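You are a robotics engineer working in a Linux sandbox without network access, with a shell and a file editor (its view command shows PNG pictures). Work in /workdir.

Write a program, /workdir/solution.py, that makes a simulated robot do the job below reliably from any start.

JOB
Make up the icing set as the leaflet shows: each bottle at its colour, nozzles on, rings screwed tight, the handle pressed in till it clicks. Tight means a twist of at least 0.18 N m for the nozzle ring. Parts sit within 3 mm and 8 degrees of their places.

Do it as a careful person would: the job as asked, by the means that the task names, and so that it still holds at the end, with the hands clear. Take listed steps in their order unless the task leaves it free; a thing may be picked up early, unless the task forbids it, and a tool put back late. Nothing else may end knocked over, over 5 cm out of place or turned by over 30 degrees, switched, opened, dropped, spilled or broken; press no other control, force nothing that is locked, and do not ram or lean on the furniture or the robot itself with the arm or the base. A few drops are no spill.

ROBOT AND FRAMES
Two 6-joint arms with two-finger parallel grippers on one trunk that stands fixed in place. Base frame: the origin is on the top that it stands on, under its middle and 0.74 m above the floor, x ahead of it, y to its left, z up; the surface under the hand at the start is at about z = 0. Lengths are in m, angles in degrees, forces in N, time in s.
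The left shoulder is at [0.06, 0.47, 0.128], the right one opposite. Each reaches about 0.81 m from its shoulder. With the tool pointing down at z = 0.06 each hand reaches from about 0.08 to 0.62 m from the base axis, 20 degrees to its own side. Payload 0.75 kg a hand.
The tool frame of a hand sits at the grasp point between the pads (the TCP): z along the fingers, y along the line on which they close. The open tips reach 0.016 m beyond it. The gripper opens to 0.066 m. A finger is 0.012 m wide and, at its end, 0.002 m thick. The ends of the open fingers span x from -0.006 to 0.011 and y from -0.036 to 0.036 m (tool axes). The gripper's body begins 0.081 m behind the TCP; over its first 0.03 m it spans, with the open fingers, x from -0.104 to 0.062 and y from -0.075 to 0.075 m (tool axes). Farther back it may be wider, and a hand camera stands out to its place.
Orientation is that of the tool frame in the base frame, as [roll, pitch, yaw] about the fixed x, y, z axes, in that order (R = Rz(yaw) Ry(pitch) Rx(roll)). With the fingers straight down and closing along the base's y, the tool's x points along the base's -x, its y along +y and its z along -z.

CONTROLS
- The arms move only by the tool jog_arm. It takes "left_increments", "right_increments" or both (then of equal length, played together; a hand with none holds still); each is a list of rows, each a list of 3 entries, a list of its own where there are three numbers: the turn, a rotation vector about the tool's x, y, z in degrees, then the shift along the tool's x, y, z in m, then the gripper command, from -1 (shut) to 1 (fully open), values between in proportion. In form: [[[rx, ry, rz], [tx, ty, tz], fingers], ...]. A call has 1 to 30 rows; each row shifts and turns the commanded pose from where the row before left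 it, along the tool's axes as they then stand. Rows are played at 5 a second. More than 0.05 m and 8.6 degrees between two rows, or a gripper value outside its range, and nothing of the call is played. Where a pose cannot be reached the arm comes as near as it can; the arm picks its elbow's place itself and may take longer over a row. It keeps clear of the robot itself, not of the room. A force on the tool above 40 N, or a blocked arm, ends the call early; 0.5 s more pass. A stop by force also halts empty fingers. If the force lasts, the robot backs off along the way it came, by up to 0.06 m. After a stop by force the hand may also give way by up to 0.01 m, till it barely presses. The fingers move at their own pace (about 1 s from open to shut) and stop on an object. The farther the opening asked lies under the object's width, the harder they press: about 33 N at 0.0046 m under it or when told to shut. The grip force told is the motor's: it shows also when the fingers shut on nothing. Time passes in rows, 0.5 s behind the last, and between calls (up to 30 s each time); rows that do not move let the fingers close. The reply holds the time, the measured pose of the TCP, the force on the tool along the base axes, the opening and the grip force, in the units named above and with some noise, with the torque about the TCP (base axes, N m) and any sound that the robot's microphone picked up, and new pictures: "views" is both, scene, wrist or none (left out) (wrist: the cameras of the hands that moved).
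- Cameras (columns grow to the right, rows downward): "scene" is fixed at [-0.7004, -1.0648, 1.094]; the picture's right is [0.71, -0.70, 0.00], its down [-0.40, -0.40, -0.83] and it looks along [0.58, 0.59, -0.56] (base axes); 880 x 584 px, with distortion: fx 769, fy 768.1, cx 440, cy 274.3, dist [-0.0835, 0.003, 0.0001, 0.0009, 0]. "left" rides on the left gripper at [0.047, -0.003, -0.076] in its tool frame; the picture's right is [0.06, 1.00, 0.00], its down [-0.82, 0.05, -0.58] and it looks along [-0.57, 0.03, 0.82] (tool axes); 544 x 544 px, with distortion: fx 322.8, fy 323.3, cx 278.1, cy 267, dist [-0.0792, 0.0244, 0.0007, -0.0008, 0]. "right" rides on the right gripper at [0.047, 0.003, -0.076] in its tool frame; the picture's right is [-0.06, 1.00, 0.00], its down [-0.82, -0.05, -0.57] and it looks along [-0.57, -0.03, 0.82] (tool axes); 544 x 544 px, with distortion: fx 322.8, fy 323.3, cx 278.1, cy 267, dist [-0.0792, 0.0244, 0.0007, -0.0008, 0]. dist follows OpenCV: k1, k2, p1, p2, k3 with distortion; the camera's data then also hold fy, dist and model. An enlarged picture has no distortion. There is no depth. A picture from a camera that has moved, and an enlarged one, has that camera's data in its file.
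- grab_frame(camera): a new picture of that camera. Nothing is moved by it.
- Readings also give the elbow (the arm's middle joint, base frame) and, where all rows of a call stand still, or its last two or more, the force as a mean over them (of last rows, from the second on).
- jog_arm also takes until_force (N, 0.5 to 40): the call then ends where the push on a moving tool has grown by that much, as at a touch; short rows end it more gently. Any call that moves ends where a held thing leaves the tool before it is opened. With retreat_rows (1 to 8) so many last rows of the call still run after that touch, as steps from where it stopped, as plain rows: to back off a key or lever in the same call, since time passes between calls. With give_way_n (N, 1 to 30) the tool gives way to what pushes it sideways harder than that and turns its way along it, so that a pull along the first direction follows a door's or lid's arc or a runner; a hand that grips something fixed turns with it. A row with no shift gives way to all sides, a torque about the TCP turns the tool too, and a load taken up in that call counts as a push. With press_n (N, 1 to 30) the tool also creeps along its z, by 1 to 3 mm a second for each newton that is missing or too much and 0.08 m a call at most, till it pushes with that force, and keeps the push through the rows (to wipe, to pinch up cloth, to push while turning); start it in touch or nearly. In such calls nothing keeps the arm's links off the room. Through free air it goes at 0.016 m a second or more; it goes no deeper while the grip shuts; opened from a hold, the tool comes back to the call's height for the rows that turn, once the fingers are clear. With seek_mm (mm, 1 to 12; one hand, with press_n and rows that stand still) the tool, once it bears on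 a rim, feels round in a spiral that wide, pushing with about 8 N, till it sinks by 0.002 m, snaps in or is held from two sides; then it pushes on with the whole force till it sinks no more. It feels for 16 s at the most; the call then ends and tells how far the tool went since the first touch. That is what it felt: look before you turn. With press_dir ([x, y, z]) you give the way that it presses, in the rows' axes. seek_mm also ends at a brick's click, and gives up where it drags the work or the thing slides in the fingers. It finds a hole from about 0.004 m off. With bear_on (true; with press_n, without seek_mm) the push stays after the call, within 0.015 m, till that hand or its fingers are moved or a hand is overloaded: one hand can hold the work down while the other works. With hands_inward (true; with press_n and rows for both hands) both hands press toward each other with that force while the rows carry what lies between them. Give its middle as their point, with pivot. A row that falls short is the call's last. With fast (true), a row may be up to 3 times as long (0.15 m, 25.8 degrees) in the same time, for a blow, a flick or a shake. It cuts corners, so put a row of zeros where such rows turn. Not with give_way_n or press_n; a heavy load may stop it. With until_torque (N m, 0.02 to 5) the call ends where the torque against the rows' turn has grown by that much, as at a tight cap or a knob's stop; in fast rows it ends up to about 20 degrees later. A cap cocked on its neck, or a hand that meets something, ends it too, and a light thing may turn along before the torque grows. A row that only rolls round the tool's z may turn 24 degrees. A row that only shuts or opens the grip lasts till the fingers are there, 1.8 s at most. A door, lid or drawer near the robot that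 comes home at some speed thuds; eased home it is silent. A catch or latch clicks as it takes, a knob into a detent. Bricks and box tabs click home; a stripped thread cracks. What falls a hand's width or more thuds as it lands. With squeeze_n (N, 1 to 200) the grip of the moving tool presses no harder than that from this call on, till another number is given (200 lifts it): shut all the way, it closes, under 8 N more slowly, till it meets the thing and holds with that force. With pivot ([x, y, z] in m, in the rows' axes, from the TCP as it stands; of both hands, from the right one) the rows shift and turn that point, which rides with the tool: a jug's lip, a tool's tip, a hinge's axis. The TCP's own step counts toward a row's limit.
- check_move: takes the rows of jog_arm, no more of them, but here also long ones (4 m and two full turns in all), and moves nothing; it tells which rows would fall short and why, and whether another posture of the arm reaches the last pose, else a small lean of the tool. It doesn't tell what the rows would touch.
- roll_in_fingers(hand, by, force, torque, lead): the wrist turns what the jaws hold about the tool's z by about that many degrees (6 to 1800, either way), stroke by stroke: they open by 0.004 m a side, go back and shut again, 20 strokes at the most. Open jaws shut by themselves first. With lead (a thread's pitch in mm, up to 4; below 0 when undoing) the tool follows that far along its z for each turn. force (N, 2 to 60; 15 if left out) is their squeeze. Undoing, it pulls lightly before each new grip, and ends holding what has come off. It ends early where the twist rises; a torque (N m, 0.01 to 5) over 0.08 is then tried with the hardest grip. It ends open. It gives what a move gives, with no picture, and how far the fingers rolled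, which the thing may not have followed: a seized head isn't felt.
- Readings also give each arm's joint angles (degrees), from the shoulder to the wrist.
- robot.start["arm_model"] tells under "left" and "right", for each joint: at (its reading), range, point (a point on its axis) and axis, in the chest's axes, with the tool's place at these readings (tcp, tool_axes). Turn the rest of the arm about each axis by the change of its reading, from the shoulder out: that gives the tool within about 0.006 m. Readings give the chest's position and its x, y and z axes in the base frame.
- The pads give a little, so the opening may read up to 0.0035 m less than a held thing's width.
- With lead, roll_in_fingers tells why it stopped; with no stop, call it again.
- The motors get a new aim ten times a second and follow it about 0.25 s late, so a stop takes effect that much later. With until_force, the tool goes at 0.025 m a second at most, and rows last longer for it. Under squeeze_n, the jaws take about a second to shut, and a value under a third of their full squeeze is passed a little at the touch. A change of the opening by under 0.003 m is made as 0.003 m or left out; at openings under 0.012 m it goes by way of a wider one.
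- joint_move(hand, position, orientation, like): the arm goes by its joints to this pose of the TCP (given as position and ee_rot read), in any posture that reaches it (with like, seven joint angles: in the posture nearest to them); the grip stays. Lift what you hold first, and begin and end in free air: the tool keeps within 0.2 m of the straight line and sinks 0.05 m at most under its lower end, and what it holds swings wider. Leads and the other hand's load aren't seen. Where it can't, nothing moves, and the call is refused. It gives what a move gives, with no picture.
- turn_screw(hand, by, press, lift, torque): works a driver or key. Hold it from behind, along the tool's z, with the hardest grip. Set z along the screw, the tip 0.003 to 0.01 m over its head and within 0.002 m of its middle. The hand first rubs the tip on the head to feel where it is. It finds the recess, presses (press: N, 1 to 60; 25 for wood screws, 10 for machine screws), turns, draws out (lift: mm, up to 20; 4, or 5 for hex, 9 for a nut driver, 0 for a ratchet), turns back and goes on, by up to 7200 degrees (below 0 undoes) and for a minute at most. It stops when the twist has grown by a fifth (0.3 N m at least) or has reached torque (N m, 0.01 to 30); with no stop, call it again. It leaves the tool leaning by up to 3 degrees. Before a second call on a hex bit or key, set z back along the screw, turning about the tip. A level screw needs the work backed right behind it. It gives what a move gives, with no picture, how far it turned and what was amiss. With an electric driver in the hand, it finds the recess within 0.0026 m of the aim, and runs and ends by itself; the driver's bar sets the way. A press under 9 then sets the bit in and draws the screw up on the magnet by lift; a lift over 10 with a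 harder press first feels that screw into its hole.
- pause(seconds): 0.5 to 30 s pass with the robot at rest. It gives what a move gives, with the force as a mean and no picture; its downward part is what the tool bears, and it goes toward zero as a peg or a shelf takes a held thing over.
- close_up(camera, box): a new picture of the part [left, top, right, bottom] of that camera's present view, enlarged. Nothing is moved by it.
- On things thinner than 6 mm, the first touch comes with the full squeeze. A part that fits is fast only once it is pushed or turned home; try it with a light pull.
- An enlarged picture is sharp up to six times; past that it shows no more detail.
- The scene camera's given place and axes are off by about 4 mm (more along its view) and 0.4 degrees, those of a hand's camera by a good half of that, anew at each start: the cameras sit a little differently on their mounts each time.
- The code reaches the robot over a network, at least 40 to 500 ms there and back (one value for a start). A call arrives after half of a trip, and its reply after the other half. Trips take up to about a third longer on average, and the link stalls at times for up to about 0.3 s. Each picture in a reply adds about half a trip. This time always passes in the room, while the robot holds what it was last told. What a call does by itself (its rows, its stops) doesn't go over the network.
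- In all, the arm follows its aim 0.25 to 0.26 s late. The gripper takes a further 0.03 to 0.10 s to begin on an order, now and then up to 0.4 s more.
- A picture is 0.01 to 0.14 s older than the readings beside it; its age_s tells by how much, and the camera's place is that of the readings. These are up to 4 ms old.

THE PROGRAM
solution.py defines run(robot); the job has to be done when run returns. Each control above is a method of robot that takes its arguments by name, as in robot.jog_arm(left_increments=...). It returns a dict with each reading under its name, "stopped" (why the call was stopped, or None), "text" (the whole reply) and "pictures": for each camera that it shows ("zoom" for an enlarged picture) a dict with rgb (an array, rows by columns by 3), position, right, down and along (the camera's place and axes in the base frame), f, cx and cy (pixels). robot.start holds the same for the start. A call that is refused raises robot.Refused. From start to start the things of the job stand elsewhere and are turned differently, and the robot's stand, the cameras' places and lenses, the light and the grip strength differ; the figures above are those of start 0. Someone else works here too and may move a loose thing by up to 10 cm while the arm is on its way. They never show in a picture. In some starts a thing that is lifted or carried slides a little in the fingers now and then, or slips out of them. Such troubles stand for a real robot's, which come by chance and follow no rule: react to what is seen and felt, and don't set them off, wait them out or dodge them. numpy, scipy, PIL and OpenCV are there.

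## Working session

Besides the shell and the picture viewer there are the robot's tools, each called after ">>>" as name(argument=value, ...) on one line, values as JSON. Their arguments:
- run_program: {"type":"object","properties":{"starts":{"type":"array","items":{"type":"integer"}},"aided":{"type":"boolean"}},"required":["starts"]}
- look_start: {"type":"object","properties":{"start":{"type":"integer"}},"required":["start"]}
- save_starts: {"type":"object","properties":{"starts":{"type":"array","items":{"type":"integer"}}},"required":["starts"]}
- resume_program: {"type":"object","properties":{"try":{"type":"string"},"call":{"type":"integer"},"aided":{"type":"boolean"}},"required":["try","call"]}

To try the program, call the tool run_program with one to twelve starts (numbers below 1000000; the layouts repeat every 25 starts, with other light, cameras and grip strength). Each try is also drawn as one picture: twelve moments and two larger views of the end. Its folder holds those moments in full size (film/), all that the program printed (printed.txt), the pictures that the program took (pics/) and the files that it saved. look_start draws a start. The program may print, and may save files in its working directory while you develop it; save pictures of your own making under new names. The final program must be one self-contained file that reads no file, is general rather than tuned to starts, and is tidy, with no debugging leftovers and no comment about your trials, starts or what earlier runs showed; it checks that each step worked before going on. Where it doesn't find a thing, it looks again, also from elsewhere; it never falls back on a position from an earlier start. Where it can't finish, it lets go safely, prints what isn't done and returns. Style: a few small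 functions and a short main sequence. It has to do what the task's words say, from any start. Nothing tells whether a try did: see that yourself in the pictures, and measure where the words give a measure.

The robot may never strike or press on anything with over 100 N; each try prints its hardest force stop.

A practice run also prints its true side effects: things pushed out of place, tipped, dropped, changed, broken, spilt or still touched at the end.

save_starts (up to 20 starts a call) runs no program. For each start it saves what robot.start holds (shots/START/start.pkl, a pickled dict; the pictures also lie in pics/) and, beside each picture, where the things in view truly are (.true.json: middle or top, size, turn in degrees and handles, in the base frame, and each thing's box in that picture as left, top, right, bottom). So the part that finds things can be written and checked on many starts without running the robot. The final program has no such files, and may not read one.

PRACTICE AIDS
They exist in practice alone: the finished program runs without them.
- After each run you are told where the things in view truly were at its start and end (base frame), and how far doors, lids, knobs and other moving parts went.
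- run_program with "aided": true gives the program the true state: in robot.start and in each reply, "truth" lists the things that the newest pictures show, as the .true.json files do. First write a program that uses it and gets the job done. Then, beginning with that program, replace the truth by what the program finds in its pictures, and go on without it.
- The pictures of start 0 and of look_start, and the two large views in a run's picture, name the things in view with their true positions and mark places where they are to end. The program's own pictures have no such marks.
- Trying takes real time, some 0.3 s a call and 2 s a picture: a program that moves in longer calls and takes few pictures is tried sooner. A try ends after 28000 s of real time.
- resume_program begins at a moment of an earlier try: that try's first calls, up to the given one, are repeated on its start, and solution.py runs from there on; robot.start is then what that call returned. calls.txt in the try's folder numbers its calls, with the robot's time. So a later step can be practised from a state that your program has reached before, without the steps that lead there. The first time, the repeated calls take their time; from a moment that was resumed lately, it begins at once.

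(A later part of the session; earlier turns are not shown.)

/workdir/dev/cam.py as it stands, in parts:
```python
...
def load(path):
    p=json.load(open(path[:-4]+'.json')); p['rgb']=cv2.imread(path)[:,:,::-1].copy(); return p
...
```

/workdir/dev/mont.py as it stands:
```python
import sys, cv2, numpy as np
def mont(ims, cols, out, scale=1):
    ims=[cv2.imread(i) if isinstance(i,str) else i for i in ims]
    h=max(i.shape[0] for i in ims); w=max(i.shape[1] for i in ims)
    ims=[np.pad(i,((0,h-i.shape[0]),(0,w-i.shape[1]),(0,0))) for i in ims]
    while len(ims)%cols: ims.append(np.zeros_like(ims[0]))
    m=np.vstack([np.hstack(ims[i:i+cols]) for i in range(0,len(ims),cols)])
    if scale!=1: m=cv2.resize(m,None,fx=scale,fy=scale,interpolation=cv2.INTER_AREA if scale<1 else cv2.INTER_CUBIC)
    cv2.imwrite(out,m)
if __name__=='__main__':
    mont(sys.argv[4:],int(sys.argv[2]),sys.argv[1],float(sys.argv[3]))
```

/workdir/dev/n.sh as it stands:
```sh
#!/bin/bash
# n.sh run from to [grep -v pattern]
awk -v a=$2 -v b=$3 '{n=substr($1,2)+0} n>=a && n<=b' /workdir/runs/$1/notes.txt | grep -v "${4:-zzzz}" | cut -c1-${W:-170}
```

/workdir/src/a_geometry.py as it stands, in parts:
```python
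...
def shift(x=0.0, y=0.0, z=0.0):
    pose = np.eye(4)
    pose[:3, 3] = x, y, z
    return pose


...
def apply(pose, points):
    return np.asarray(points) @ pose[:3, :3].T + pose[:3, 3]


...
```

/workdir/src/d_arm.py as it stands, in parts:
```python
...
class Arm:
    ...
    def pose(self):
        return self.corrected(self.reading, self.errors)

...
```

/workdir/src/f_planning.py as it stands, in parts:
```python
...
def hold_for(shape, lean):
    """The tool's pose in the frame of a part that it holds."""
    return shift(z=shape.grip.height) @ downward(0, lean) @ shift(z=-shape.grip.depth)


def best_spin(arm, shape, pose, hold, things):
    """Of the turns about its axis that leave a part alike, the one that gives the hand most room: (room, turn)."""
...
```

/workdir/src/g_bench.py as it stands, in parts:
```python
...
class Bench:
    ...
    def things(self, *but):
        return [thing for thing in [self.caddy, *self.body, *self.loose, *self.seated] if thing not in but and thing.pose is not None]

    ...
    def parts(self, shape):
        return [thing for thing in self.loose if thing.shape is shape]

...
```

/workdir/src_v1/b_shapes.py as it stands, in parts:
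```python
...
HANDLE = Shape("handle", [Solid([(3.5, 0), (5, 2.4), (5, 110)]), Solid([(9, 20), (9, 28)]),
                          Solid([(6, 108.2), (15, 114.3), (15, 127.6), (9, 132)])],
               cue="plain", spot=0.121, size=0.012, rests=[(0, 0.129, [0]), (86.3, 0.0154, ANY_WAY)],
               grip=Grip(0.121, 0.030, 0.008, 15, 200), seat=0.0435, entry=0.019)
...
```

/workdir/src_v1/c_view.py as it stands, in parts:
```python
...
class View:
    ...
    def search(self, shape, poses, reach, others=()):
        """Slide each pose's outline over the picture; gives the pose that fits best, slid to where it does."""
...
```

```bash
cd /workdir && export W=135; dev/n.sh 024_start6 868 960 ; grep SCREW runs/024_start{6,8,23}/notes.txt
```

```text
[868]  width 34.3 32.3
[869] SAID time_s: 1396.8 | stopped in row 30 (right hand): the torque grew by the amount asked; the commanded pose is now the measured
[870]  twist -0.0315 [ 0.  0.  0. -0.  0. -0.] 34.3
[872]  twist 0.042 [ 0.1 -0.  -0.  -0.1  0.1 -0.2] 34.3
[874]  twist 0.0529 [ 0.1 -0.7 -1.8 -0.2  0.  -0.6] 34.3
[876]  twist 0.0374 [ 0.2 -0.8 -1.8 -0.2  0.1 -0.2] 34.3
[878]  twist 0.0422 [ 0.1 -0.8 -1.3 -0.2  0.1 -0.6] 34.3
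[880]  twist 0.0623 [ 0.3 -1.  -1.  -0.2  0.2 -0.6] 34.3
[882]  twist 0.034 [ 0.5 -0.8 -0.8 -0.1  0.1 -0.5] 34.3
[884]  twist 0.017 [ 0.9 -0.4 -0.9  0.   0.1 -0.3] 34.3
[886]  turned 120
[888]  measure ring 0.943 [-0.6 -1.2 -0.9  0.1 -0.4 -0.2] true-est [ 1.4 -0.5 -1.4] tilt 0/1 yaw 86.0 z 0.106
[889]    settle 0.004 [ 0.7  0.4 -3.1] [-0.1  0.2 -0.3]
[890]    settle 0 [-0.4 -1.3 -4.9] [-0.4  0.4 -0.1]
[891]    settle 0 [0.7 0.4 0.7] [-0.1  0.2 -0.1]
[892]  width 34.3 32
[896]  free 0.0535 [ 0.1 -0.3 -0.6 -0.1 -0.  -0.6] 34.3
[897]  turned 316
[900]  measure ring 0.88 [ 0.1  0.7 -2.4  0.3 -0.4 -0. ] true-est [ 1.2 -1.1 -2.1] tilt 0/1 yaw 131.0 z 0.103
[901]    settle 0.004 [-0.4  1.   0.6] [-0.   0.1 -0.1]
[902]    settle 0 [-1.4 -0.5 -3.3] [-0.3  0.3 -0.1]
[903]    settle 0 [1.  0.2 0.5] [-0.3 -0.2  0.2]
[904]    settle 0 [-0.7 -0.1 -1.7] [-0.1  0.1 -0.1]
[905]    settle 0 [-0.8  0.7 -0.5] [0.1 0.1 0.3]
[906]  width 35 31.9
[910]  free 0.0778 [ 0.6  0.2 -0.5  0.2  0.  -0.4] 35
[911]  turned 316
[914]  measure ring 0.883 [ 0.  -0.1 -2.1  0.5 -0.4  0.1] true-est [ 1.2 -1.  -2. ] tilt 0/1 yaw 177.0 z 0.101
[915]    settle 0.004 [ 0.3 -2.1 -1.1] [-0.2  0.  -0. ]
[916]    settle 0 [ 0.5  0.4 -0.2] [ 0.1  0.1 -0.1]
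[917]  width 34.3 32.1
[921]  free 0.0279 [ 0.3  0.  -0.8 -0.   0.1 -0.3] 34
[922]  turned 316
[925]  measure ring 0.917 [-0.1  0.2 -2.1  0.6 -0.3  0.1] true-est [ 1.3 -1.1 -1.9] tilt 0/1 yaw -138.0 z 0.099
[926]    settle 0.004 [-0.8 -0.1 -1.1] [-0.1  0.2  0.1]
[927]    settle 0 [0.4 1.3 0.7] [ 0.1 -0.1  0.1]
[928]    settle 0 [-0.8 -0.1 -2.3] [ 0.1 -0.1  0.1]
[929]    settle 0 [-0.4  0.6  1.9] [-0.1  0.1  0.1]
[930]    settle 0 [-0.7  0.2 -1.9] [-0.1  0.1  0.1]
[931]  width 35 32.5
[932] SAID time_s: 1551.1 | stopped in row 24 (right hand): the held thing left the tool; the commanded pose is now the measured one
[933]  twist 0.00188 [ 0.  0.  0. -0. -0.  0.] 0
[935]  twist -0.0167 [-0.7  0.2 -5.8 -0.4  0.3 -0. ] 0
[937]  twist 0.021 [-1.7 -0.8 -6.5 -0.7  0.6 -0.4] 0
[939]  twist 0.015 [-2.  -1.2 -6.5 -0.7  0.6 -0.2] 0
[941]  twist 0.0233 [-2.1 -1.2 -6.  -0.7  0.6 -0. ] 0
[943]  twist 0.00976 [-2.4 -1.3 -5.8 -0.6  0.6 -0.3] 0
[945]  twist 0.0341 [-2.8 -1.6 -5.8 -0.6  0.6 -0.2] 0
[947]  twist 0.024 [-3.2 -2.  -5.8 -0.6  0.6 -0. ] 0
[949]  turned 108
[951]  measure ring 0.864 [ 0.9  0.6 -0.2  0.3 -0.1  0.2] true-est [ 0.3 -0.8 -1.7] tilt 0/0 yaw -166.0 z 0.099
[952]    settle 0.004 [ 0.1 -1.  -4.7] [-0.7  0.2 -0. ]
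[953]    settle 0 [-0.5  0.9 -1.6] [-0.1  0.3 -0. ]
[954]    settle 0 [ 0.7 -0.6 -1.1] [-0.2 -0.2 -0. ]
[955]    settle 0 [-0.6 -0.4  1.4] [-0.2  0.2 -0. ]
[956]  width 35 32.4
[957] SAID time_s: 1589.5 | stopped in row 20 (right hand): the held thing left the tool; the commanded pose is now the measured one
[958]  twist 0.0194 [ 0.  0.  0.  0.  0. -0.] 0
[960]  twist 0.000482 [-0.4 -0.7 -6.6 -0.6  0.5 -0.1] 0
runs/024_start6/notes.txt:[702] SCREW left 336 0
runs/024_start6/notes.txt:[775] SCREW left 336 0
runs/024_start6/notes.txt:[856] SCREW right 336 8.54e-07
runs/024_start6/notes.txt:[1072] SCREW right 336 8.54e-07
runs/024_start6/notes.txt:[1177] SCREW right 336 1.21e-06
runs/024_start8/notes.txt:[654] SCREW left 336 0
runs/024_start8/notes.txt:[751] SCREW left 336 0
runs/024_start8/notes.txt:[963] SCREW left 336 0
runs/024_start8/notes.txt:[1017] SCREW right 336 8.54e-07
runs/024_start8/notes.txt:[1090] SCREW right 336 0
runs/024_start23/notes.txt:[545] SCREW left 336 0
runs/024_start23/notes.txt:[669] SCREW left 336 0
runs/024_start23/notes.txt:[725] SCREW left 336 0
runs/024_start23/notes.txt:[798] SCREW right 336 0
runs/024_start23/notes.txt:[868] SCREW right 336 1.21e-06
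```

```bash
cd /workdir && cat > dev/scr.py <<'E'
import sys,re
for run in sys.argv[1:]:
    out=''; on=False
    for l in open(f'/workdir/runs/{run}/notes.txt'):
        w=l.split()
        if w[1]=='SCREW': out+=f'\n{run[-2:]} {w[0]}{w[2][0]}{w[3]}/{float(w[4]):.0f} '; on=True
        elif w[1]=='STATE': on=False
        elif not on: continue
        elif w[1]=='width': out+='|'
        elif w[1]=='free': out+='f '
        elif w[1]=='twist': out+=f'{float(w[2])*100:.0f} '
        elif w[1]=='SAID' and 'row' in l: out+=('OUT' if 'left the tool' in l else 'S')+re.search(r'row (\d+)',l)[1]+': '
        elif w[1]=='turned': out+=f'={w[2]} '
        elif w[1]=='ring': out+='@'+w[3]
    print(re.sub(r'(OUT\d+: )(-?\d+ )+',r'\1',out.strip()).replace('|f =316 ','F'))
E
python3 dev/scr.py 024_start{1,2,6,7,8,9,10,23} | cut -c1-200
```

```text
t1 [474]r336/0 FFF|S9: -1 4 24 40 =144 |3 12 20 29 @91.7
t1 [541]r336/0 FFF|S9: -2 2 28 44 =144 |1 24 48 @91.3
t1 [611]r336/0 FFF|S8: -1 9 30 =144 |2 23 28 30 @91.5
t1 [682]r336/0 FFF|S8: -3 19 33 =144 |6 23 40 @91.5
t2 [481]l336/0 FFF|S8: -1 11 30 =144 |1 17 33 @91.3
t2 [552]l336/0 FFF|S8: -5 10 32 =144 |4 31 @91.4
t2 [623]r336/0 FFF|S9: -1 4 26 41 =144 |4 25 45 @91.4
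t2 [696]r336/0 FFF|S9: -4 5 21 44 =144 |4 16 46 @91.3
t6 [702]l336/0 FFF|S8: 2 5 36 =144 |1 18 8 13 21 29 @91.8
t6 [775]l336/0 FFF|S9: -5 2 17 41 =144 |-2 22 27 11 14 24 30 @91.1
t6 [856]r336/0 |S30: -3 4 5 4 4 6 3 2 =120 FFF|OUT24: =108 |OUT20: =92 |OUT21: =96 |OUT16: =76 
t6 [1072]r336/0 |OUT15: =72 |OUT12: =60 |OUT13: =60 |S4: -1 23 50 =4 |2 12 50 @92.1
t6 [1177]r336/0 FFF|S10: -3 4 17 34 =152 |1 22 32 @91.7
t7 [469]l336/0 FFF|S9: -2 4 23 41 =148 |-2 20 37 @91.2
t7 [543]l336/0 FFF|S8: 3 11 33 =144 |0 21 38 @91.5
t7 [615]r336/0 FFF|S8: -3 11 32 =144 |5 23 41 @91.9
t7 [683]r336/0 FFF|S8: 1 4 34 =144 |3 18 21 26 34 @91.9
t8 [654]l336/0 FFF|S4: -0 2 5 7 6 6 3 6 =20 |S4: -3 3 22 42 =124 |1 10 38 @91.7
t8 [751]l336/0 FFF|S7: -5 7 17 19 19 21 7 20 =148 |OUT17: =80 |OUT20: =92 |OUT20: =92 |OUT30: =132 
t8 [963]l336/0 |OUT30: =132 |S4: 1 8 24 31 =4 |-0 25 48 @91.5
t8 [1017]r336/0 FFF|S9: 3 10 32 =148 |4 17 25 36 @91.7
t8 [1090]r336/0 FFF|S10: -5 -1 27 44 =152 |-3 24 45 @92.3
t9 [467]r336/0 FFF|S8: -1 6 25 18 22 27 32 =152 |-1 10 28 39 @91.4
t9 [548]r336/0 FFF|S8: 2 12 35 =144 |-6 18 28 40 @91.2
t9 [617]r336/0 FFF|S8: -3 8 33 =144 |-0 12 31 @91.3
t9 [686]r336/0 FFF|S9: 1 20 36 =148 |-2 27 30 @91.2
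10 [530]l336/0 FFF|S9: 2 4 28 42 =144 |-3 28 40 @91
10 [601]l336/0 FFF|S9: -3 -3 12 43 =144 |3 18 39 @91.5
10 [672]r336/0 FFF|S9: -1 3 26 40 =144 |-2 18 41 @91.2
10 [745]r336/0 FFF|S9: -1 6 34 =148 |-0 24 34 @91.1
23 [545]l336/0 F|S17: -5 1 7 4 4 5 6 8 =72 FF|S3: -9 -1 -0 OUT2: 
23 [669]l336/0 |OUT1: =132 |S4: -5 8 35 =4 |0 24 41 @90.8
23 [725]l336/0 FFF|S9: -1 13 28 35 =148 |8 19 37 @91
23 [798]r336/0 FFF|S9: -3 4 22 35 =144 |4 26 44 @91.9
23 [868]r336/0 FFF|S9: -4 11 31 =148 |0 29 @91.6
```

```bash
cd /workdir
cat > dev/st.py <<'E'
exec(open('/workdir/dev/off.py').read())
class _U(pickle.Unpickler):
    def persistent_load(s,k): return globals().get(k)
def state(run,n=None):
    fs=sorted(glob.glob(f'/workdir/runs/{run}/state*.pkl'),key=lambda f:int(f.split('state')[-1][:-4]))
    return _U(open(fs[-1] if n is None else f'/workdir/runs/{run}/state{n}.pkl','rb')).load()
E
cat > /tmp/t.py <<'E'
exec(open('/workdir/dev/st.py').read())
import collections
for run,rng in(('024_start10',(805,812)),('024_start23',(930,935)),('024_start6',(345,371)),('024_start6',(462,476))):
    L=pickle.load(open(f'/workdir/runs/{run}/log.pkl','rb'))
    T=[(i,L[i][2]['text'] if L[i][0]=='check_move' else [l for l in L[i][2]['text'].split('\n') if 'reach' in l]) for i in range(*rng) if isinstance(L[i][2],dict) and 'reach' in L[i][2]['text']]
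    print(run,len(T)); [print('  ',str(t)[:330]) for t in T[:2]+T[-2:]]
for run in('024_start10','024_start23'):
    b=state(run); h=b.parts(HANDLE)[0]; goal=b.caddy.pose@shift(z=HANDLE.seat); T=b.things(h)
    print(run,'knob',apply(h.pose,[0,0,.121])*1000,'tip',h.pose[:3,3]*1000,[(str(t),t.middle*1000) for t in b.loose])
    for a in b.arms:
        print(a.side,[(l,round(1000*best_spin(a,HANDLE,h.pose,hold_for(HANDLE,l),T)[0]),round(1000*best_spin(a,HANDLE,goal,hold_for(HANDLE,l),T)[0])) for l in (-70,-60,-50,-40,-30,-20,20,30,40,50,60,70,80,90)])
E
python3 /tmp/t.py; W=120 dev/n.sh 024_start6 335 352 settle
```

```text
024_start10 0
024_start23 0
024_start6 18
   (353, "left hand would fall short: row 2, 3, 4, 5, 6, 7, 8, 9, 10, 11, 12, 13, 14, 15 (row 2: the arm would meet the robot's body; short by 0.019 m and 3.0 degrees; another posture of the arm reaches the last pose)")
   (354, "left hand would fall short: row 2, 3, 4, 5, 6, 7, 8, 9, 10, 11, 12, 13, 14, 15, 16, 17 (row 2: the arm would meet the robot's body; short by 0.014 m and 2.0 degrees; another posture of the arm reaches the last pose)")
   (369, "left hand would fall short: row 4, 5 (row 4: the arm would meet the robot's body; short by 0.03 m and 0.0 degrees; another posture of the arm reaches the last pose)")
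   (370, "left hand would fall short: row 2, 3, 4, 5, 6, 7, 8, 9, 10, 11, 12, 13, 14, 15 (row 2: the arm would meet the robot's body; short by 0.045 m and 0.0 degrees; another posture of the arm reaches the last pose)")
024_start6 13
   (462, 'every row is in reach')
   (464, "left hand would fall short: row 15, 16 (row 15: the arm would meet the robot's body; short by 0.03 m and 5.0 degrees; another posture of the arm reaches the last pose)")
   (474, 'every row is in reach')
   (475, ["left hand out of reach, approached as far as the arm can: row 27 (row 27: the arm would meet the robot's body; short by 0.004 m and 0.0 degrees)"])
024_start10 knob [284.4 313.4  15. ] tip [171.1 355.2   7.2] [('leaflet', array([552.2,   4.7, 134.4])), ('handle', array([232.9, 332.4,  11.4])), ('block', array([259.1, 359.8,  14.1]))]
left [(-70, -1000, 9), (-60, -1000, 9), (-50, -1000, 9), (-40, -1000, 9), (-30, -1000, 9), (-20, -1000, 9), (20, -42, 10), (30, -17, 10), (40, 2, 10), (50, 2, 10), (60, 2, 9), (70, 3, 9), (80, 1, -1000), (90, -1, -1000)]
right [(-70, -1000, 9), (-60, -1000, 9), (-50, -1000, 9), (-40, -1000, 9), (-30, -1000, 9), (-20, -1000, 9), (20, -1000, 10), (30, -1000, 10), (40, -1000, 10), (50, -1000, 10), (60, -1000, 9), (70, -1000, 9), (80, -1000, -1000), (90, -1000, -1000)]
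024_start23 knob [318.8 365.6  15.4] tip [433.9 329.3   7.7] [('leaflet', array([591.8, -94.6, 134.8])), ('handle', array([371.1, 349.1,  11.9])), ('block', array([177.3, 289.9,  13.9]))]
left [(-70, 10, 9), (-60, -1000, 9), (-50, -1000, 9), (-40, -1000, 9), (-30, -1000, 9), (-20, -1000, 9), (20, -1000, 10), (30, -1000, 10), (40, -1000, 10), (50, -1000, 9), (60, -1000, 9), (70, -1000, 9), (80, -1000, -1000), (90, -1000, -1000)]
right [(-70, -1000, 9), (-60, -1000, 9), (-50, -1000, 9), (-40, -1000, 9), (-30, -1000, 9), (-20, -1000, 9), (20, -1000, 10), (30, -1000, 10), (40, -1000, 10), (50, -1000, 10), (60, -1000, 9), (70, -1000, 9), (80, -1000, -1000), (90, -1000, -1000)]
[344]   travel -0.0185 0.0194 0.34 0.1
[346]  measure nozzle 0.871 [-0.1 -0.9  0.2  0.1 -0.   0. ] true-est [2.  1.7 0.3] tilt 0/0 yaw 105.0 z 0.016
[349]  width 17 6.3
[351]  in hand 0.671 [ 1.1  0.5 -2.4 -0.1 -0.3  0. ] 17 true-est [ 1.4  0.6 -1.9] tilt 0/0 yaw 105.0 z 0.065
[351]  carry 0.00677
```

```bash
cd /workdir && wc -l src/*.py && ls runs | tail -30
```

```text
   79 src/a_geometry.py
  120 src/b_shapes.py
  125 src/c_view.py
  180 src/d_arm.py
  121 src/e_finding.py
  108 src/f_planning.py
  134 src/g_bench.py
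  309 src/h_handling.py
 1176 total
015_start6
016_start6
017_start6
018_start0
018_start6
019_start6
020_start0
020_start3
020_start4
020_start5
021_start0
021_start25
021_start50
022_start0
022_start25
022_start50
023_start0
023_start25
024_start1
024_start10
024_start11
024_start17
024_start2
024_start23
024_start3
024_start5
024_start6
024_start7
024_start8
024_start9
```

```bash
cd /workdir && cat src/a_geometry.py src/b_shapes.py src/c_view.py
```

```text
"""Make up the icing set: bottles, then nozzles, then rings, then the handle.

The arms calibrate themselves on the caddy. Every part is measured by fitting its outline to the hand
cameras' pictures: where it stands, how it sits in the fingers, and how it sits once it is let go.
"""
from collections import namedtuple
from contextlib import suppress
from itertools import groupby, product

import cv2
import numpy as np
from scipy.optimize import least_squares, linear_sum_assignment
from scipy.spatial.transform import Rotation
from scipy.special import softmax

inv, norm = np.linalg.inv, np.linalg.norm


class Trouble(Exception):
    """A step did not work out."""


class Stopped(Trouble):
    """A move ended early."""


# ---------------------------------------------------------------- poses (4 x 4 matrices, metres, degrees)

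def shift(x=0.0, y=0.0, z=0.0):
    pose = np.eye(4)
    pose[:3, 3] = x, y, z
    return pose


def turn(x=0.0, y=0.0, z=0.0):
    pose = np.eye(4)
    pose[:3, :3] = cv2.Rodrigues(np.radians([x, y, z], dtype=float))[0]
    return pose


def turn_of(pose):
    return np.degrees(Rotation.from_matrix(pose[:3, :3]).as_rotvec())


def step(six):
    return shift(*six[:3]) @ turn(*six[3:])


def nudged(pose, six):
    """The pose shifted, and turned about its own origin, along the base axes."""
    return shift(*pose[:3, 3]) @ step(six) @ shift(*-pose[:3, 3]) @ pose


def gap(pose, target):
    """The nudge that takes the pose to the target."""
    return np.r_[target[:3, 3] - pose[:3, 3], turn_of(target @ inv(pose))]


def apply(pose, points):
    return np.asarray(points) @ pose[:3, :3].T + pose[:3, 3]


def unit(vectors):
    return vectors / np.maximum(norm(vectors, axis=-1, keepdims=True), 1e-12)


def angle(a, b):
    return np.degrees(np.arccos(np.clip(a @ b, -1, 1)))


def bearing(vector):
    return np.degrees(np.arctan2(vector[1], vector[0]))


def downward(heading, lean=0.0):
    """Fingers down, with the camera looking toward the heading and the fingertips leaning that way."""
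    return turn(z=heading) @ turn(y=180 - lean)


# ---------------------------------------------------------------- shapes (drawn in millimetres)

class Solid:
    """A convex body round the z axis, from (half width, height) pairs: round, or square with round corners."""

    def __init__(self, profile, corner=None, spacing=0.002, half_length=None):
        around = (np.arange(32) + 0.5) * np.pi / 16
        out = np.c_[np.cos(around), np.sin(around)]
        rings = np.array([np.c_[np.sign(out) * [r, half_length or r] + (1.003 * out - np.sign(out)) * (corner or r),
                                np.full(32, z)] for r, z in profile]) / 1000
        along, up = np.roll(rings, -1, 1) - rings, np.diff(rings, axis=0)
        sides, cap = unit(np.cross(along[:-1], up)), np.tile([0, 0, 1.0], (1, 32, 1))
        faces = np.r_[-cap, sides, cap]
        self.corners, self.normals = rings.reshape(-1, 3), faces.reshape(-1, 3)[31:-31]
        self.offsets = (self.corners @ self.normals.T).max(0)
        edges = np.r_[np.c_[rings, along, faces[:-1], faces[1:]], np.c_[rings[:-1], up, sides, np.roll(sides, 1, 1)]]
        self.edges = np.array([np.r_[dot, edge[6:]] for edge in edges.reshape(-1, 12)
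                               for dot in dots(edge[:3], edge[3:6], spacing)])
        self.sharp = (self.edges[:, 6:9] * self.edges[:, 9:]).sum(1) < 0.3

    def outline(self, eye):
        sight = eye - self.edges[:, :3]
        one, other = (sight * self.edges[:, 6:9]).sum(1) > 0, (sight * self.edges[:, 9:]).sum(1) > 0
        return self.edges[(one != other) | (one & self.sharp), :6]

    def hides(self, points, eye):
        rate = (eye - points) @ self.normals.T + 1e-12
        crossing = (self.offsets - 0.0002 - points @ self.normals.T) / rate
        return np.where(rate < 0, crossing, 0).max(1, initial=0) < np.where(rate > 0, crossing, 1).min(1, initial=1)

    def distance(self, points):
        return (points @ self.normals.T - self.offsets).max(-1)


def dots(start, along, spacing):
    """Points on a line, each with the line's direction."""
    count = int(norm(along) / spacing + 0.8)
    return [np.r_[start + along * (i + 0.5) / count, unit(along)] for i in range(count)]


def circle(radius, z, count=32):
    around = np.arange(count) * 2 * np.pi / count
    c, s = np.cos(around), np.sin(around)
    return np.c_[c * radius / 1000, s * radius / 1000, np.full(count, z / 1000), -s, c, np.zeros(count)]


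def rectangle(x, y, z, half_x, half_y, spacing=0.004):
    corners = np.array([[x + a * half_x, y + b * half_y, z] for a, b in QUADRANTS]) / 1000
    return np.vstack([dots(a, b - a, spacing) for a, b in zip(corners, np.roll(corners, -1, 0))])


class Shape:
    """A kind of thing: its solids, further edges that show on it, and facts about finding and handling it."""

    def __init__(self, name, solids, marks=(), **facts):
        self.name, self.solids, self.drawn, self.marks = name, solids, solids, list(marks)
        self.corners = np.vstack([solid.corners for solid in solids])
        self.middle = np.array([0, 0, self.corners[:, 2].max() / 2])
        self.radius = norm(self.corners - self.middle, axis=1).max()
        vars(self).update(facts)


QUADRANTS = ((1, 1), (-1, 1), (-1, -1), (1, -1))
COLOURS = ("yellow", "green", "blue", "pink")
TAGS = np.array([[0.052 * a, 0.087 * b, 0.0403] for a, b in QUADRANTS])
POCKETS = [shift(0.052 * a, 0.052 * b, 0.012) for a, b in QUADRANTS]
ANY_WAY, SQUARELY = range(0, 360, 6), range(0, 90, 6)

Grip = namedtuple("Grip", "height width depth every force")

# A thing shows its cue at the height "spot" on its axis. Each rest is a way to lie: (tilt, spot's level, turns).
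CADDY = Shape("caddy", [Solid([(98, 0), (98, 40)], 0.1, 0.1), Solid([(12, 40), (12, 62)])],
              [rectangle(0, 0, 40, 98, 98, 0.007)] + [rectangle(52 * a, 52 * b, 40, 24, 24) for a, b in QUADRANTS]
              + [rectangle(*1000 * tag, 20, 6) for tag in TAGS], drawn=[])
BOTTLE = Shape("bottle", [Solid([(20, 0), (23, 5.5), (23, 66), (15.4, 79)], 6.3),
                          Solid([(12.9, 79), (12.9, 88), (12.2, 91)]), Solid([(6.5, 91), (6.5, 96.5), (5, 99)])],
               [circle(3.5, 99.2, 16)], spot=0.038, size=0.022, rests=[(0, 0.038, SQUARELY), (90, 0.023, ANY_WAY)],
               grip=Grip(0.058, 0.046, 0.008, 90, 20), seat=0, entry=0.028)
NOZZLE = Shape("nozzle", [Solid([(9, 1.2), (9, 11.7), (3.6, 32)])], [circle(11.6, 1.2, 48), circle(3, 32, 16)],
               cue="plain", spot=0.002, size=0.0098, rests=[(0, 0.002, [0]), (104.3, 0.011, ANY_WAY)],
               grip=Grip(0.0115, 0.018, 0.010, 15, 20), seat=0.091, entry=0.008)
RING = Shape("ring", [Solid([(18, 0), (18, 17.8)])], [circle(9.7, 17.8)],
             cue="plain", spot=0.009, size=0.014, rests=[(0, 0.009, [0]), (90, 0.018, ANY_WAY)],
             grip=Grip(0.011, 0.036, 0.009, 15, 20), seat=0.0855, entry=0.026)
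HANDLE = Shape("handle", [Solid([(3.5, 0), (5, 2.4), (5, 110)]), Solid([(9, 20), (9, 28)]),
                          Solid([(6, 108.2), (15, 114.3), (15, 127.6), (9, 132)])],
               cue="plain", spot=0.121, size=0.012, rests=[(0, 0.129, [0]), (86.3, 0.0154, ANY_WAY)],
               grip=Grip(0.121, 0.030, 0.008, 15, 200), seat=0.0435, entry=0.019)
BLOCK = Shape("block", [Solid([(28, 0), (28, 28)], 0.1, 0.003)], [circle(5.7, 28)],
              cue="dark", spot=0.028, size=0.004, rests=[(0, 0.028, SQUARELY)])
LEAFLET = Shape("leaflet", [Solid([(141, 0), (0.2, 265)], 0.1, 0.01, half_length=210)])
TRUNK = Shape("trunk", [Solid([(52, 0), (52, 95)]), Solid([(25, 95), (25, 500)], spacing=0.5)])
FOOT = Shape("arm's foot", [Solid([(106, 0), (106, 20)]), Solid([(70, 20), (60, 160)])])


class Thing:
    def __init__(self, shape, pose=None, colour=None):
        self.shape, self.pose, self.colour, self.fast = shape, pose, colour, False

    def __str__(self):
        return f"{self.colour} bottle" if self.shape is BOTTLE else self.shape.name

    @property
    def middle(self):
        return apply(self.pose, self.shape.middle)

    def hides(self, points, eye):
        hidden = norm(np.cross(unit(points - eye), self.middle - eye), axis=1) < self.shape.radius
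        if hidden.any():
            local = apply(inv(self.pose), np.r_[[eye], points[hidden]])
            hidden[hidden] = np.any([solid.hides(local[1:], local[0]) for solid in self.shape.solids], 0)
        return hidden

    def distance(self, points):
        """How near the points come to the thing; above 0.03 it is only a lower limit."""
        rough = norm(points - self.middle, axis=1) - self.shape.radius
        local = apply(inv(self.pose), points[rough < 0.03])
        return min(solid.distance(local).min(initial=0.03) for solid in self.shape.solids)


# ---------------------------------------------------------------- pictures

PALETTE = {"wood": (0.23, 0.4), "plain": (-0.03, 0.03), "yellow": (0.18, 1.25), "green": (-0.48, 0.68),
           "blue": (-0.38, -0.38), "pink": (0.45, -0.06)}


def sample(image, pixels):
    grid = np.clip(pixels, -9, 9999).astype(np.float32).reshape(len(pixels), -1, 2) if pixels.size else None
    values = np.zeros(0) if grid is None else cv2.remap(image, grid, None, cv2.INTER_LINEAR, borderMode=cv2.BORDER_REPLICATE)
    return values.reshape(pixels.shape[:-1] + image.shape[2:])


def blur(image, width):
    return cv2.GaussianBlur(np.float32(image), (0, 0), width)


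def camera_pose(picture):
    axes = Rotation.from_matrix(np.transpose([picture["right"], picture["down"], picture["along"]]))
    return shift(*picture["position"]) @ turn(*axes.as_rotvec(degrees=True))


class View:
    """A picture, its camera's pose, and which of its pixels the fingers leave free."""

    def __init__(self, picture, pose):
        self.pose = pose
        self.focal = np.array([picture["f"], picture.get("fy", picture["f"])])
        self.centre = np.array([picture["cx"], picture["cy"]])
        self.dist = np.array(picture.get("dist", np.zeros(5)), float)
        self.log = blur(np.log(picture["rgb"] + 20.0), 0.7)
        self.free = np.pad(np.ones(np.array(self.log.shape[:2]) - 6, np.uint8), 3)
        tone = np.log(blur(picture["rgb"], 1) + 8)
        hues = -np.diff(tone)
        casts = np.r_[(hues - PALETTE["wood"])[norm(hues - PALETTE["wood"], axis=-1) < 0.22], np.zeros((5000, 2))]
        unlike = np.float32([norm(hues - np.median(casts, 0) - hue, axis=-1) for hue in PALETTE.values()])
        self.cues = dict(zip(PALETTE, softmax(-(unlike / 0.24) ** 2, axis=0)))
        self.cues["dark"] = np.clip(3 * (blur(tone.mean(2), 8) - tone.mean(2)) - 0.3, 0, 1)

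    def project(self, points, pose=None):
        local = apply(inv(self.pose if pose is None else pose), points)
        x, y = np.moveaxis(local[..., :2] / np.maximum(local[..., 2:], 0.003), -1, 0)
        k1, k2, p1, p2, k3 = self.dist
        r2 = np.minimum(x * x + y * y, 2)
        scale = 1 + r2 * (k1 + r2 * (k2 + r2 * k3)) + 2 * np.clip(p1 * y + p2 * x, -0.01, 0.01)
        return np.stack([x * scale + p2 * r2, y * scale + p1 * r2], -1) * self.focal + self.centre

    def rays(self, pixels):
        flat = cv2.undistortPoints(((pixels - self.centre) / self.focal).reshape(-1, 1, 2), np.eye(3), self.dist)[:, 0]
        return unit(np.c_[flat, np.ones(len(flat))]) @ self.pose[:3, :3].T

    def blot(self, mask, points, rim=0):
        """Clear the mask where the convex body with these corners shows."""
        points = points[apply(inv(self.pose), points)[:, 2] > 0.003]
        if len(points) > 2:
            hull = cv2.convexHull(np.int32(np.clip(self.project(points), -9999, 9999).round()))
            cv2.fillConvexPoly(mask, hull, 0)
            cv2.polylines(mask, [hull], True, 0, 2 * rim + 1)

    def without(self, things):
        mask = self.free.copy()
        for thing in things:
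            for solid in thing.shape.solids:
                self.blot(mask, apply(thing.pose, solid.corners), 2)
        return mask

    def outline(self, shape, pose, others=()):
        """The shape's visible edge points, their pixels and the edges' normals in the picture."""
        edges = np.vstack([solid.outline((inv(pose) @ self.pose)[:3, 3]) for solid in shape.drawn] + shape.marks)
        edges = edges[sample(self.free, self.project(apply(pose, edges[:, :3]))) > 0]
        for thing in [Thing(shape, pose), *others]:
            edges = edges[~thing.hides(apply(pose, edges[:, :3]), self.pose[:3, 3])]
        pixels = self.project(apply(pose, edges[:, :3]))
        along = unit(self.project(apply(pose, edges[:, :3] + 1e-4 * edges[:, 3:])) - pixels)
        return edges[:, :3], pixels, np.c_[along[:, 1], -along[:, 0]]

    def nearest_edges(self, pixels, normals, reach):
        """How far along each normal the best edge lies, and how strong it is."""
        steps = np.arange(-reach - 1, reach + 1.1, 0.5)
        probes = pixels[:, None] + normals[:, None] * steps[:, None]
        profile = sample(self.log, probes)
        slope = norm(profile[:, 2:] - profile[:, :-2], axis=-1) * sample(self.free, probes)[:, 1:-1]
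        before, here, after, steps = slope[:, :-2], slope[:, 1:-1], slope[:, 2:], steps[2:-2]
        peaks = here * (here > before) * (here >= after)
        best = np.arange(len(pixels)), ((np.minimum(peaks, 0.1) + 0.1 * peaks) * np.exp(-0.5 * (steps / reach) ** 2)).argmax(1)
        between = (after - before)[best] / np.maximum((2 * here - before - after)[best], 1e-6)
        return steps[best[1]] + 0.25 * np.clip(between, -1, 1), peaks[best]

    def search(self, shape, poses, reach, others=()):
        """Slide each pose's outline over the picture; gives the pose that fits best, slid to where it does."""
        slopes = [cv2.Sobel(blur(self.log, 1.3), -1, a, 1 - a) * self.free[..., None] / 8 for a in (1, 0)]
        slides, best, best_score = np.mgrid[-reach:reach + 1:2, -reach:reach + 1:2].reshape(2, -1).T, poses[0], 0
        for pose in poses:
            points, pixels, normals = self.outline(shape, pose, others)
            few = slice(None, None, len(points) // 100 + 1)
            across = sum(sample(slopes[i], pixels[None, few] + slides[:, None]) * normals[few, i:i + 1] for i in (0, 1))
            scores = np.minimum(norm(across, axis=-1), 0.06).sum(1) / (len(points[few]) + 10)
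            if scores.max() > best_score:
                was, now = self.rays(pixels.mean(0) + np.array([[0, 0], slides[scores.argmax()]]))
                drop = apply(pose, points)[:, 2].mean() - self.pose[2, 3]
                best, best_score = shift(*drop * (now / now[2] - was / was[2])) @ pose, scores.max()
        return best


def fit(views, shape, pose, slack, others=(), frame=None, reach=8):
    """Fit the shape's outline to the pictures; slack is how far it may shift and turn in the frame.

    Gives its pose, and the share of the outline that then lies on edges."""
    frame = shift(*apply(pose, shape.middle)) if frame is None else frame
    local, change = inv(frame) @ pose, np.zeros(6)
    for span in (reach, reach, (reach + 2) // 2, 3, 2, 2):
        poses, rows = [frame @ step((change + bit) * slack) @ local for bit in np.eye(7, 6) * 1e-3], []
        for view in views:
            points, pixels, normals = view.outline(shape, poses[6], others)
            rates = [((view.project(apply(moved, points)) - pixels) * normals).sum(1) * 1e3 for moved in poses[:6]]
            rows.append(np.transpose([*view.nearest_edges(pixels, normals, span), *rates]))
        rows, more = np.vstack(rows), np.zeros(6)
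        offsets, strength, rates = rows[:, 0], rows[:, 1], rows[:, 2:]
        for width in np.geomspace(span, span / 4, 6):
            weighted = rates.T * np.clip(strength / 0.06 - 0.3, 0, 1) / (1 + ((offsets - rates @ more) / width) ** 2) ** 2
            more = np.linalg.solve(weighted @ rates + np.eye(6), weighted @ offsets - change)
        change += more
    on_edge = (abs(offsets - rates @ more) < 1) & (strength > 0.025)
    return frame @ step(change * slack) @ local, on_edge.sum() / max(len(on_edge), 40)
```

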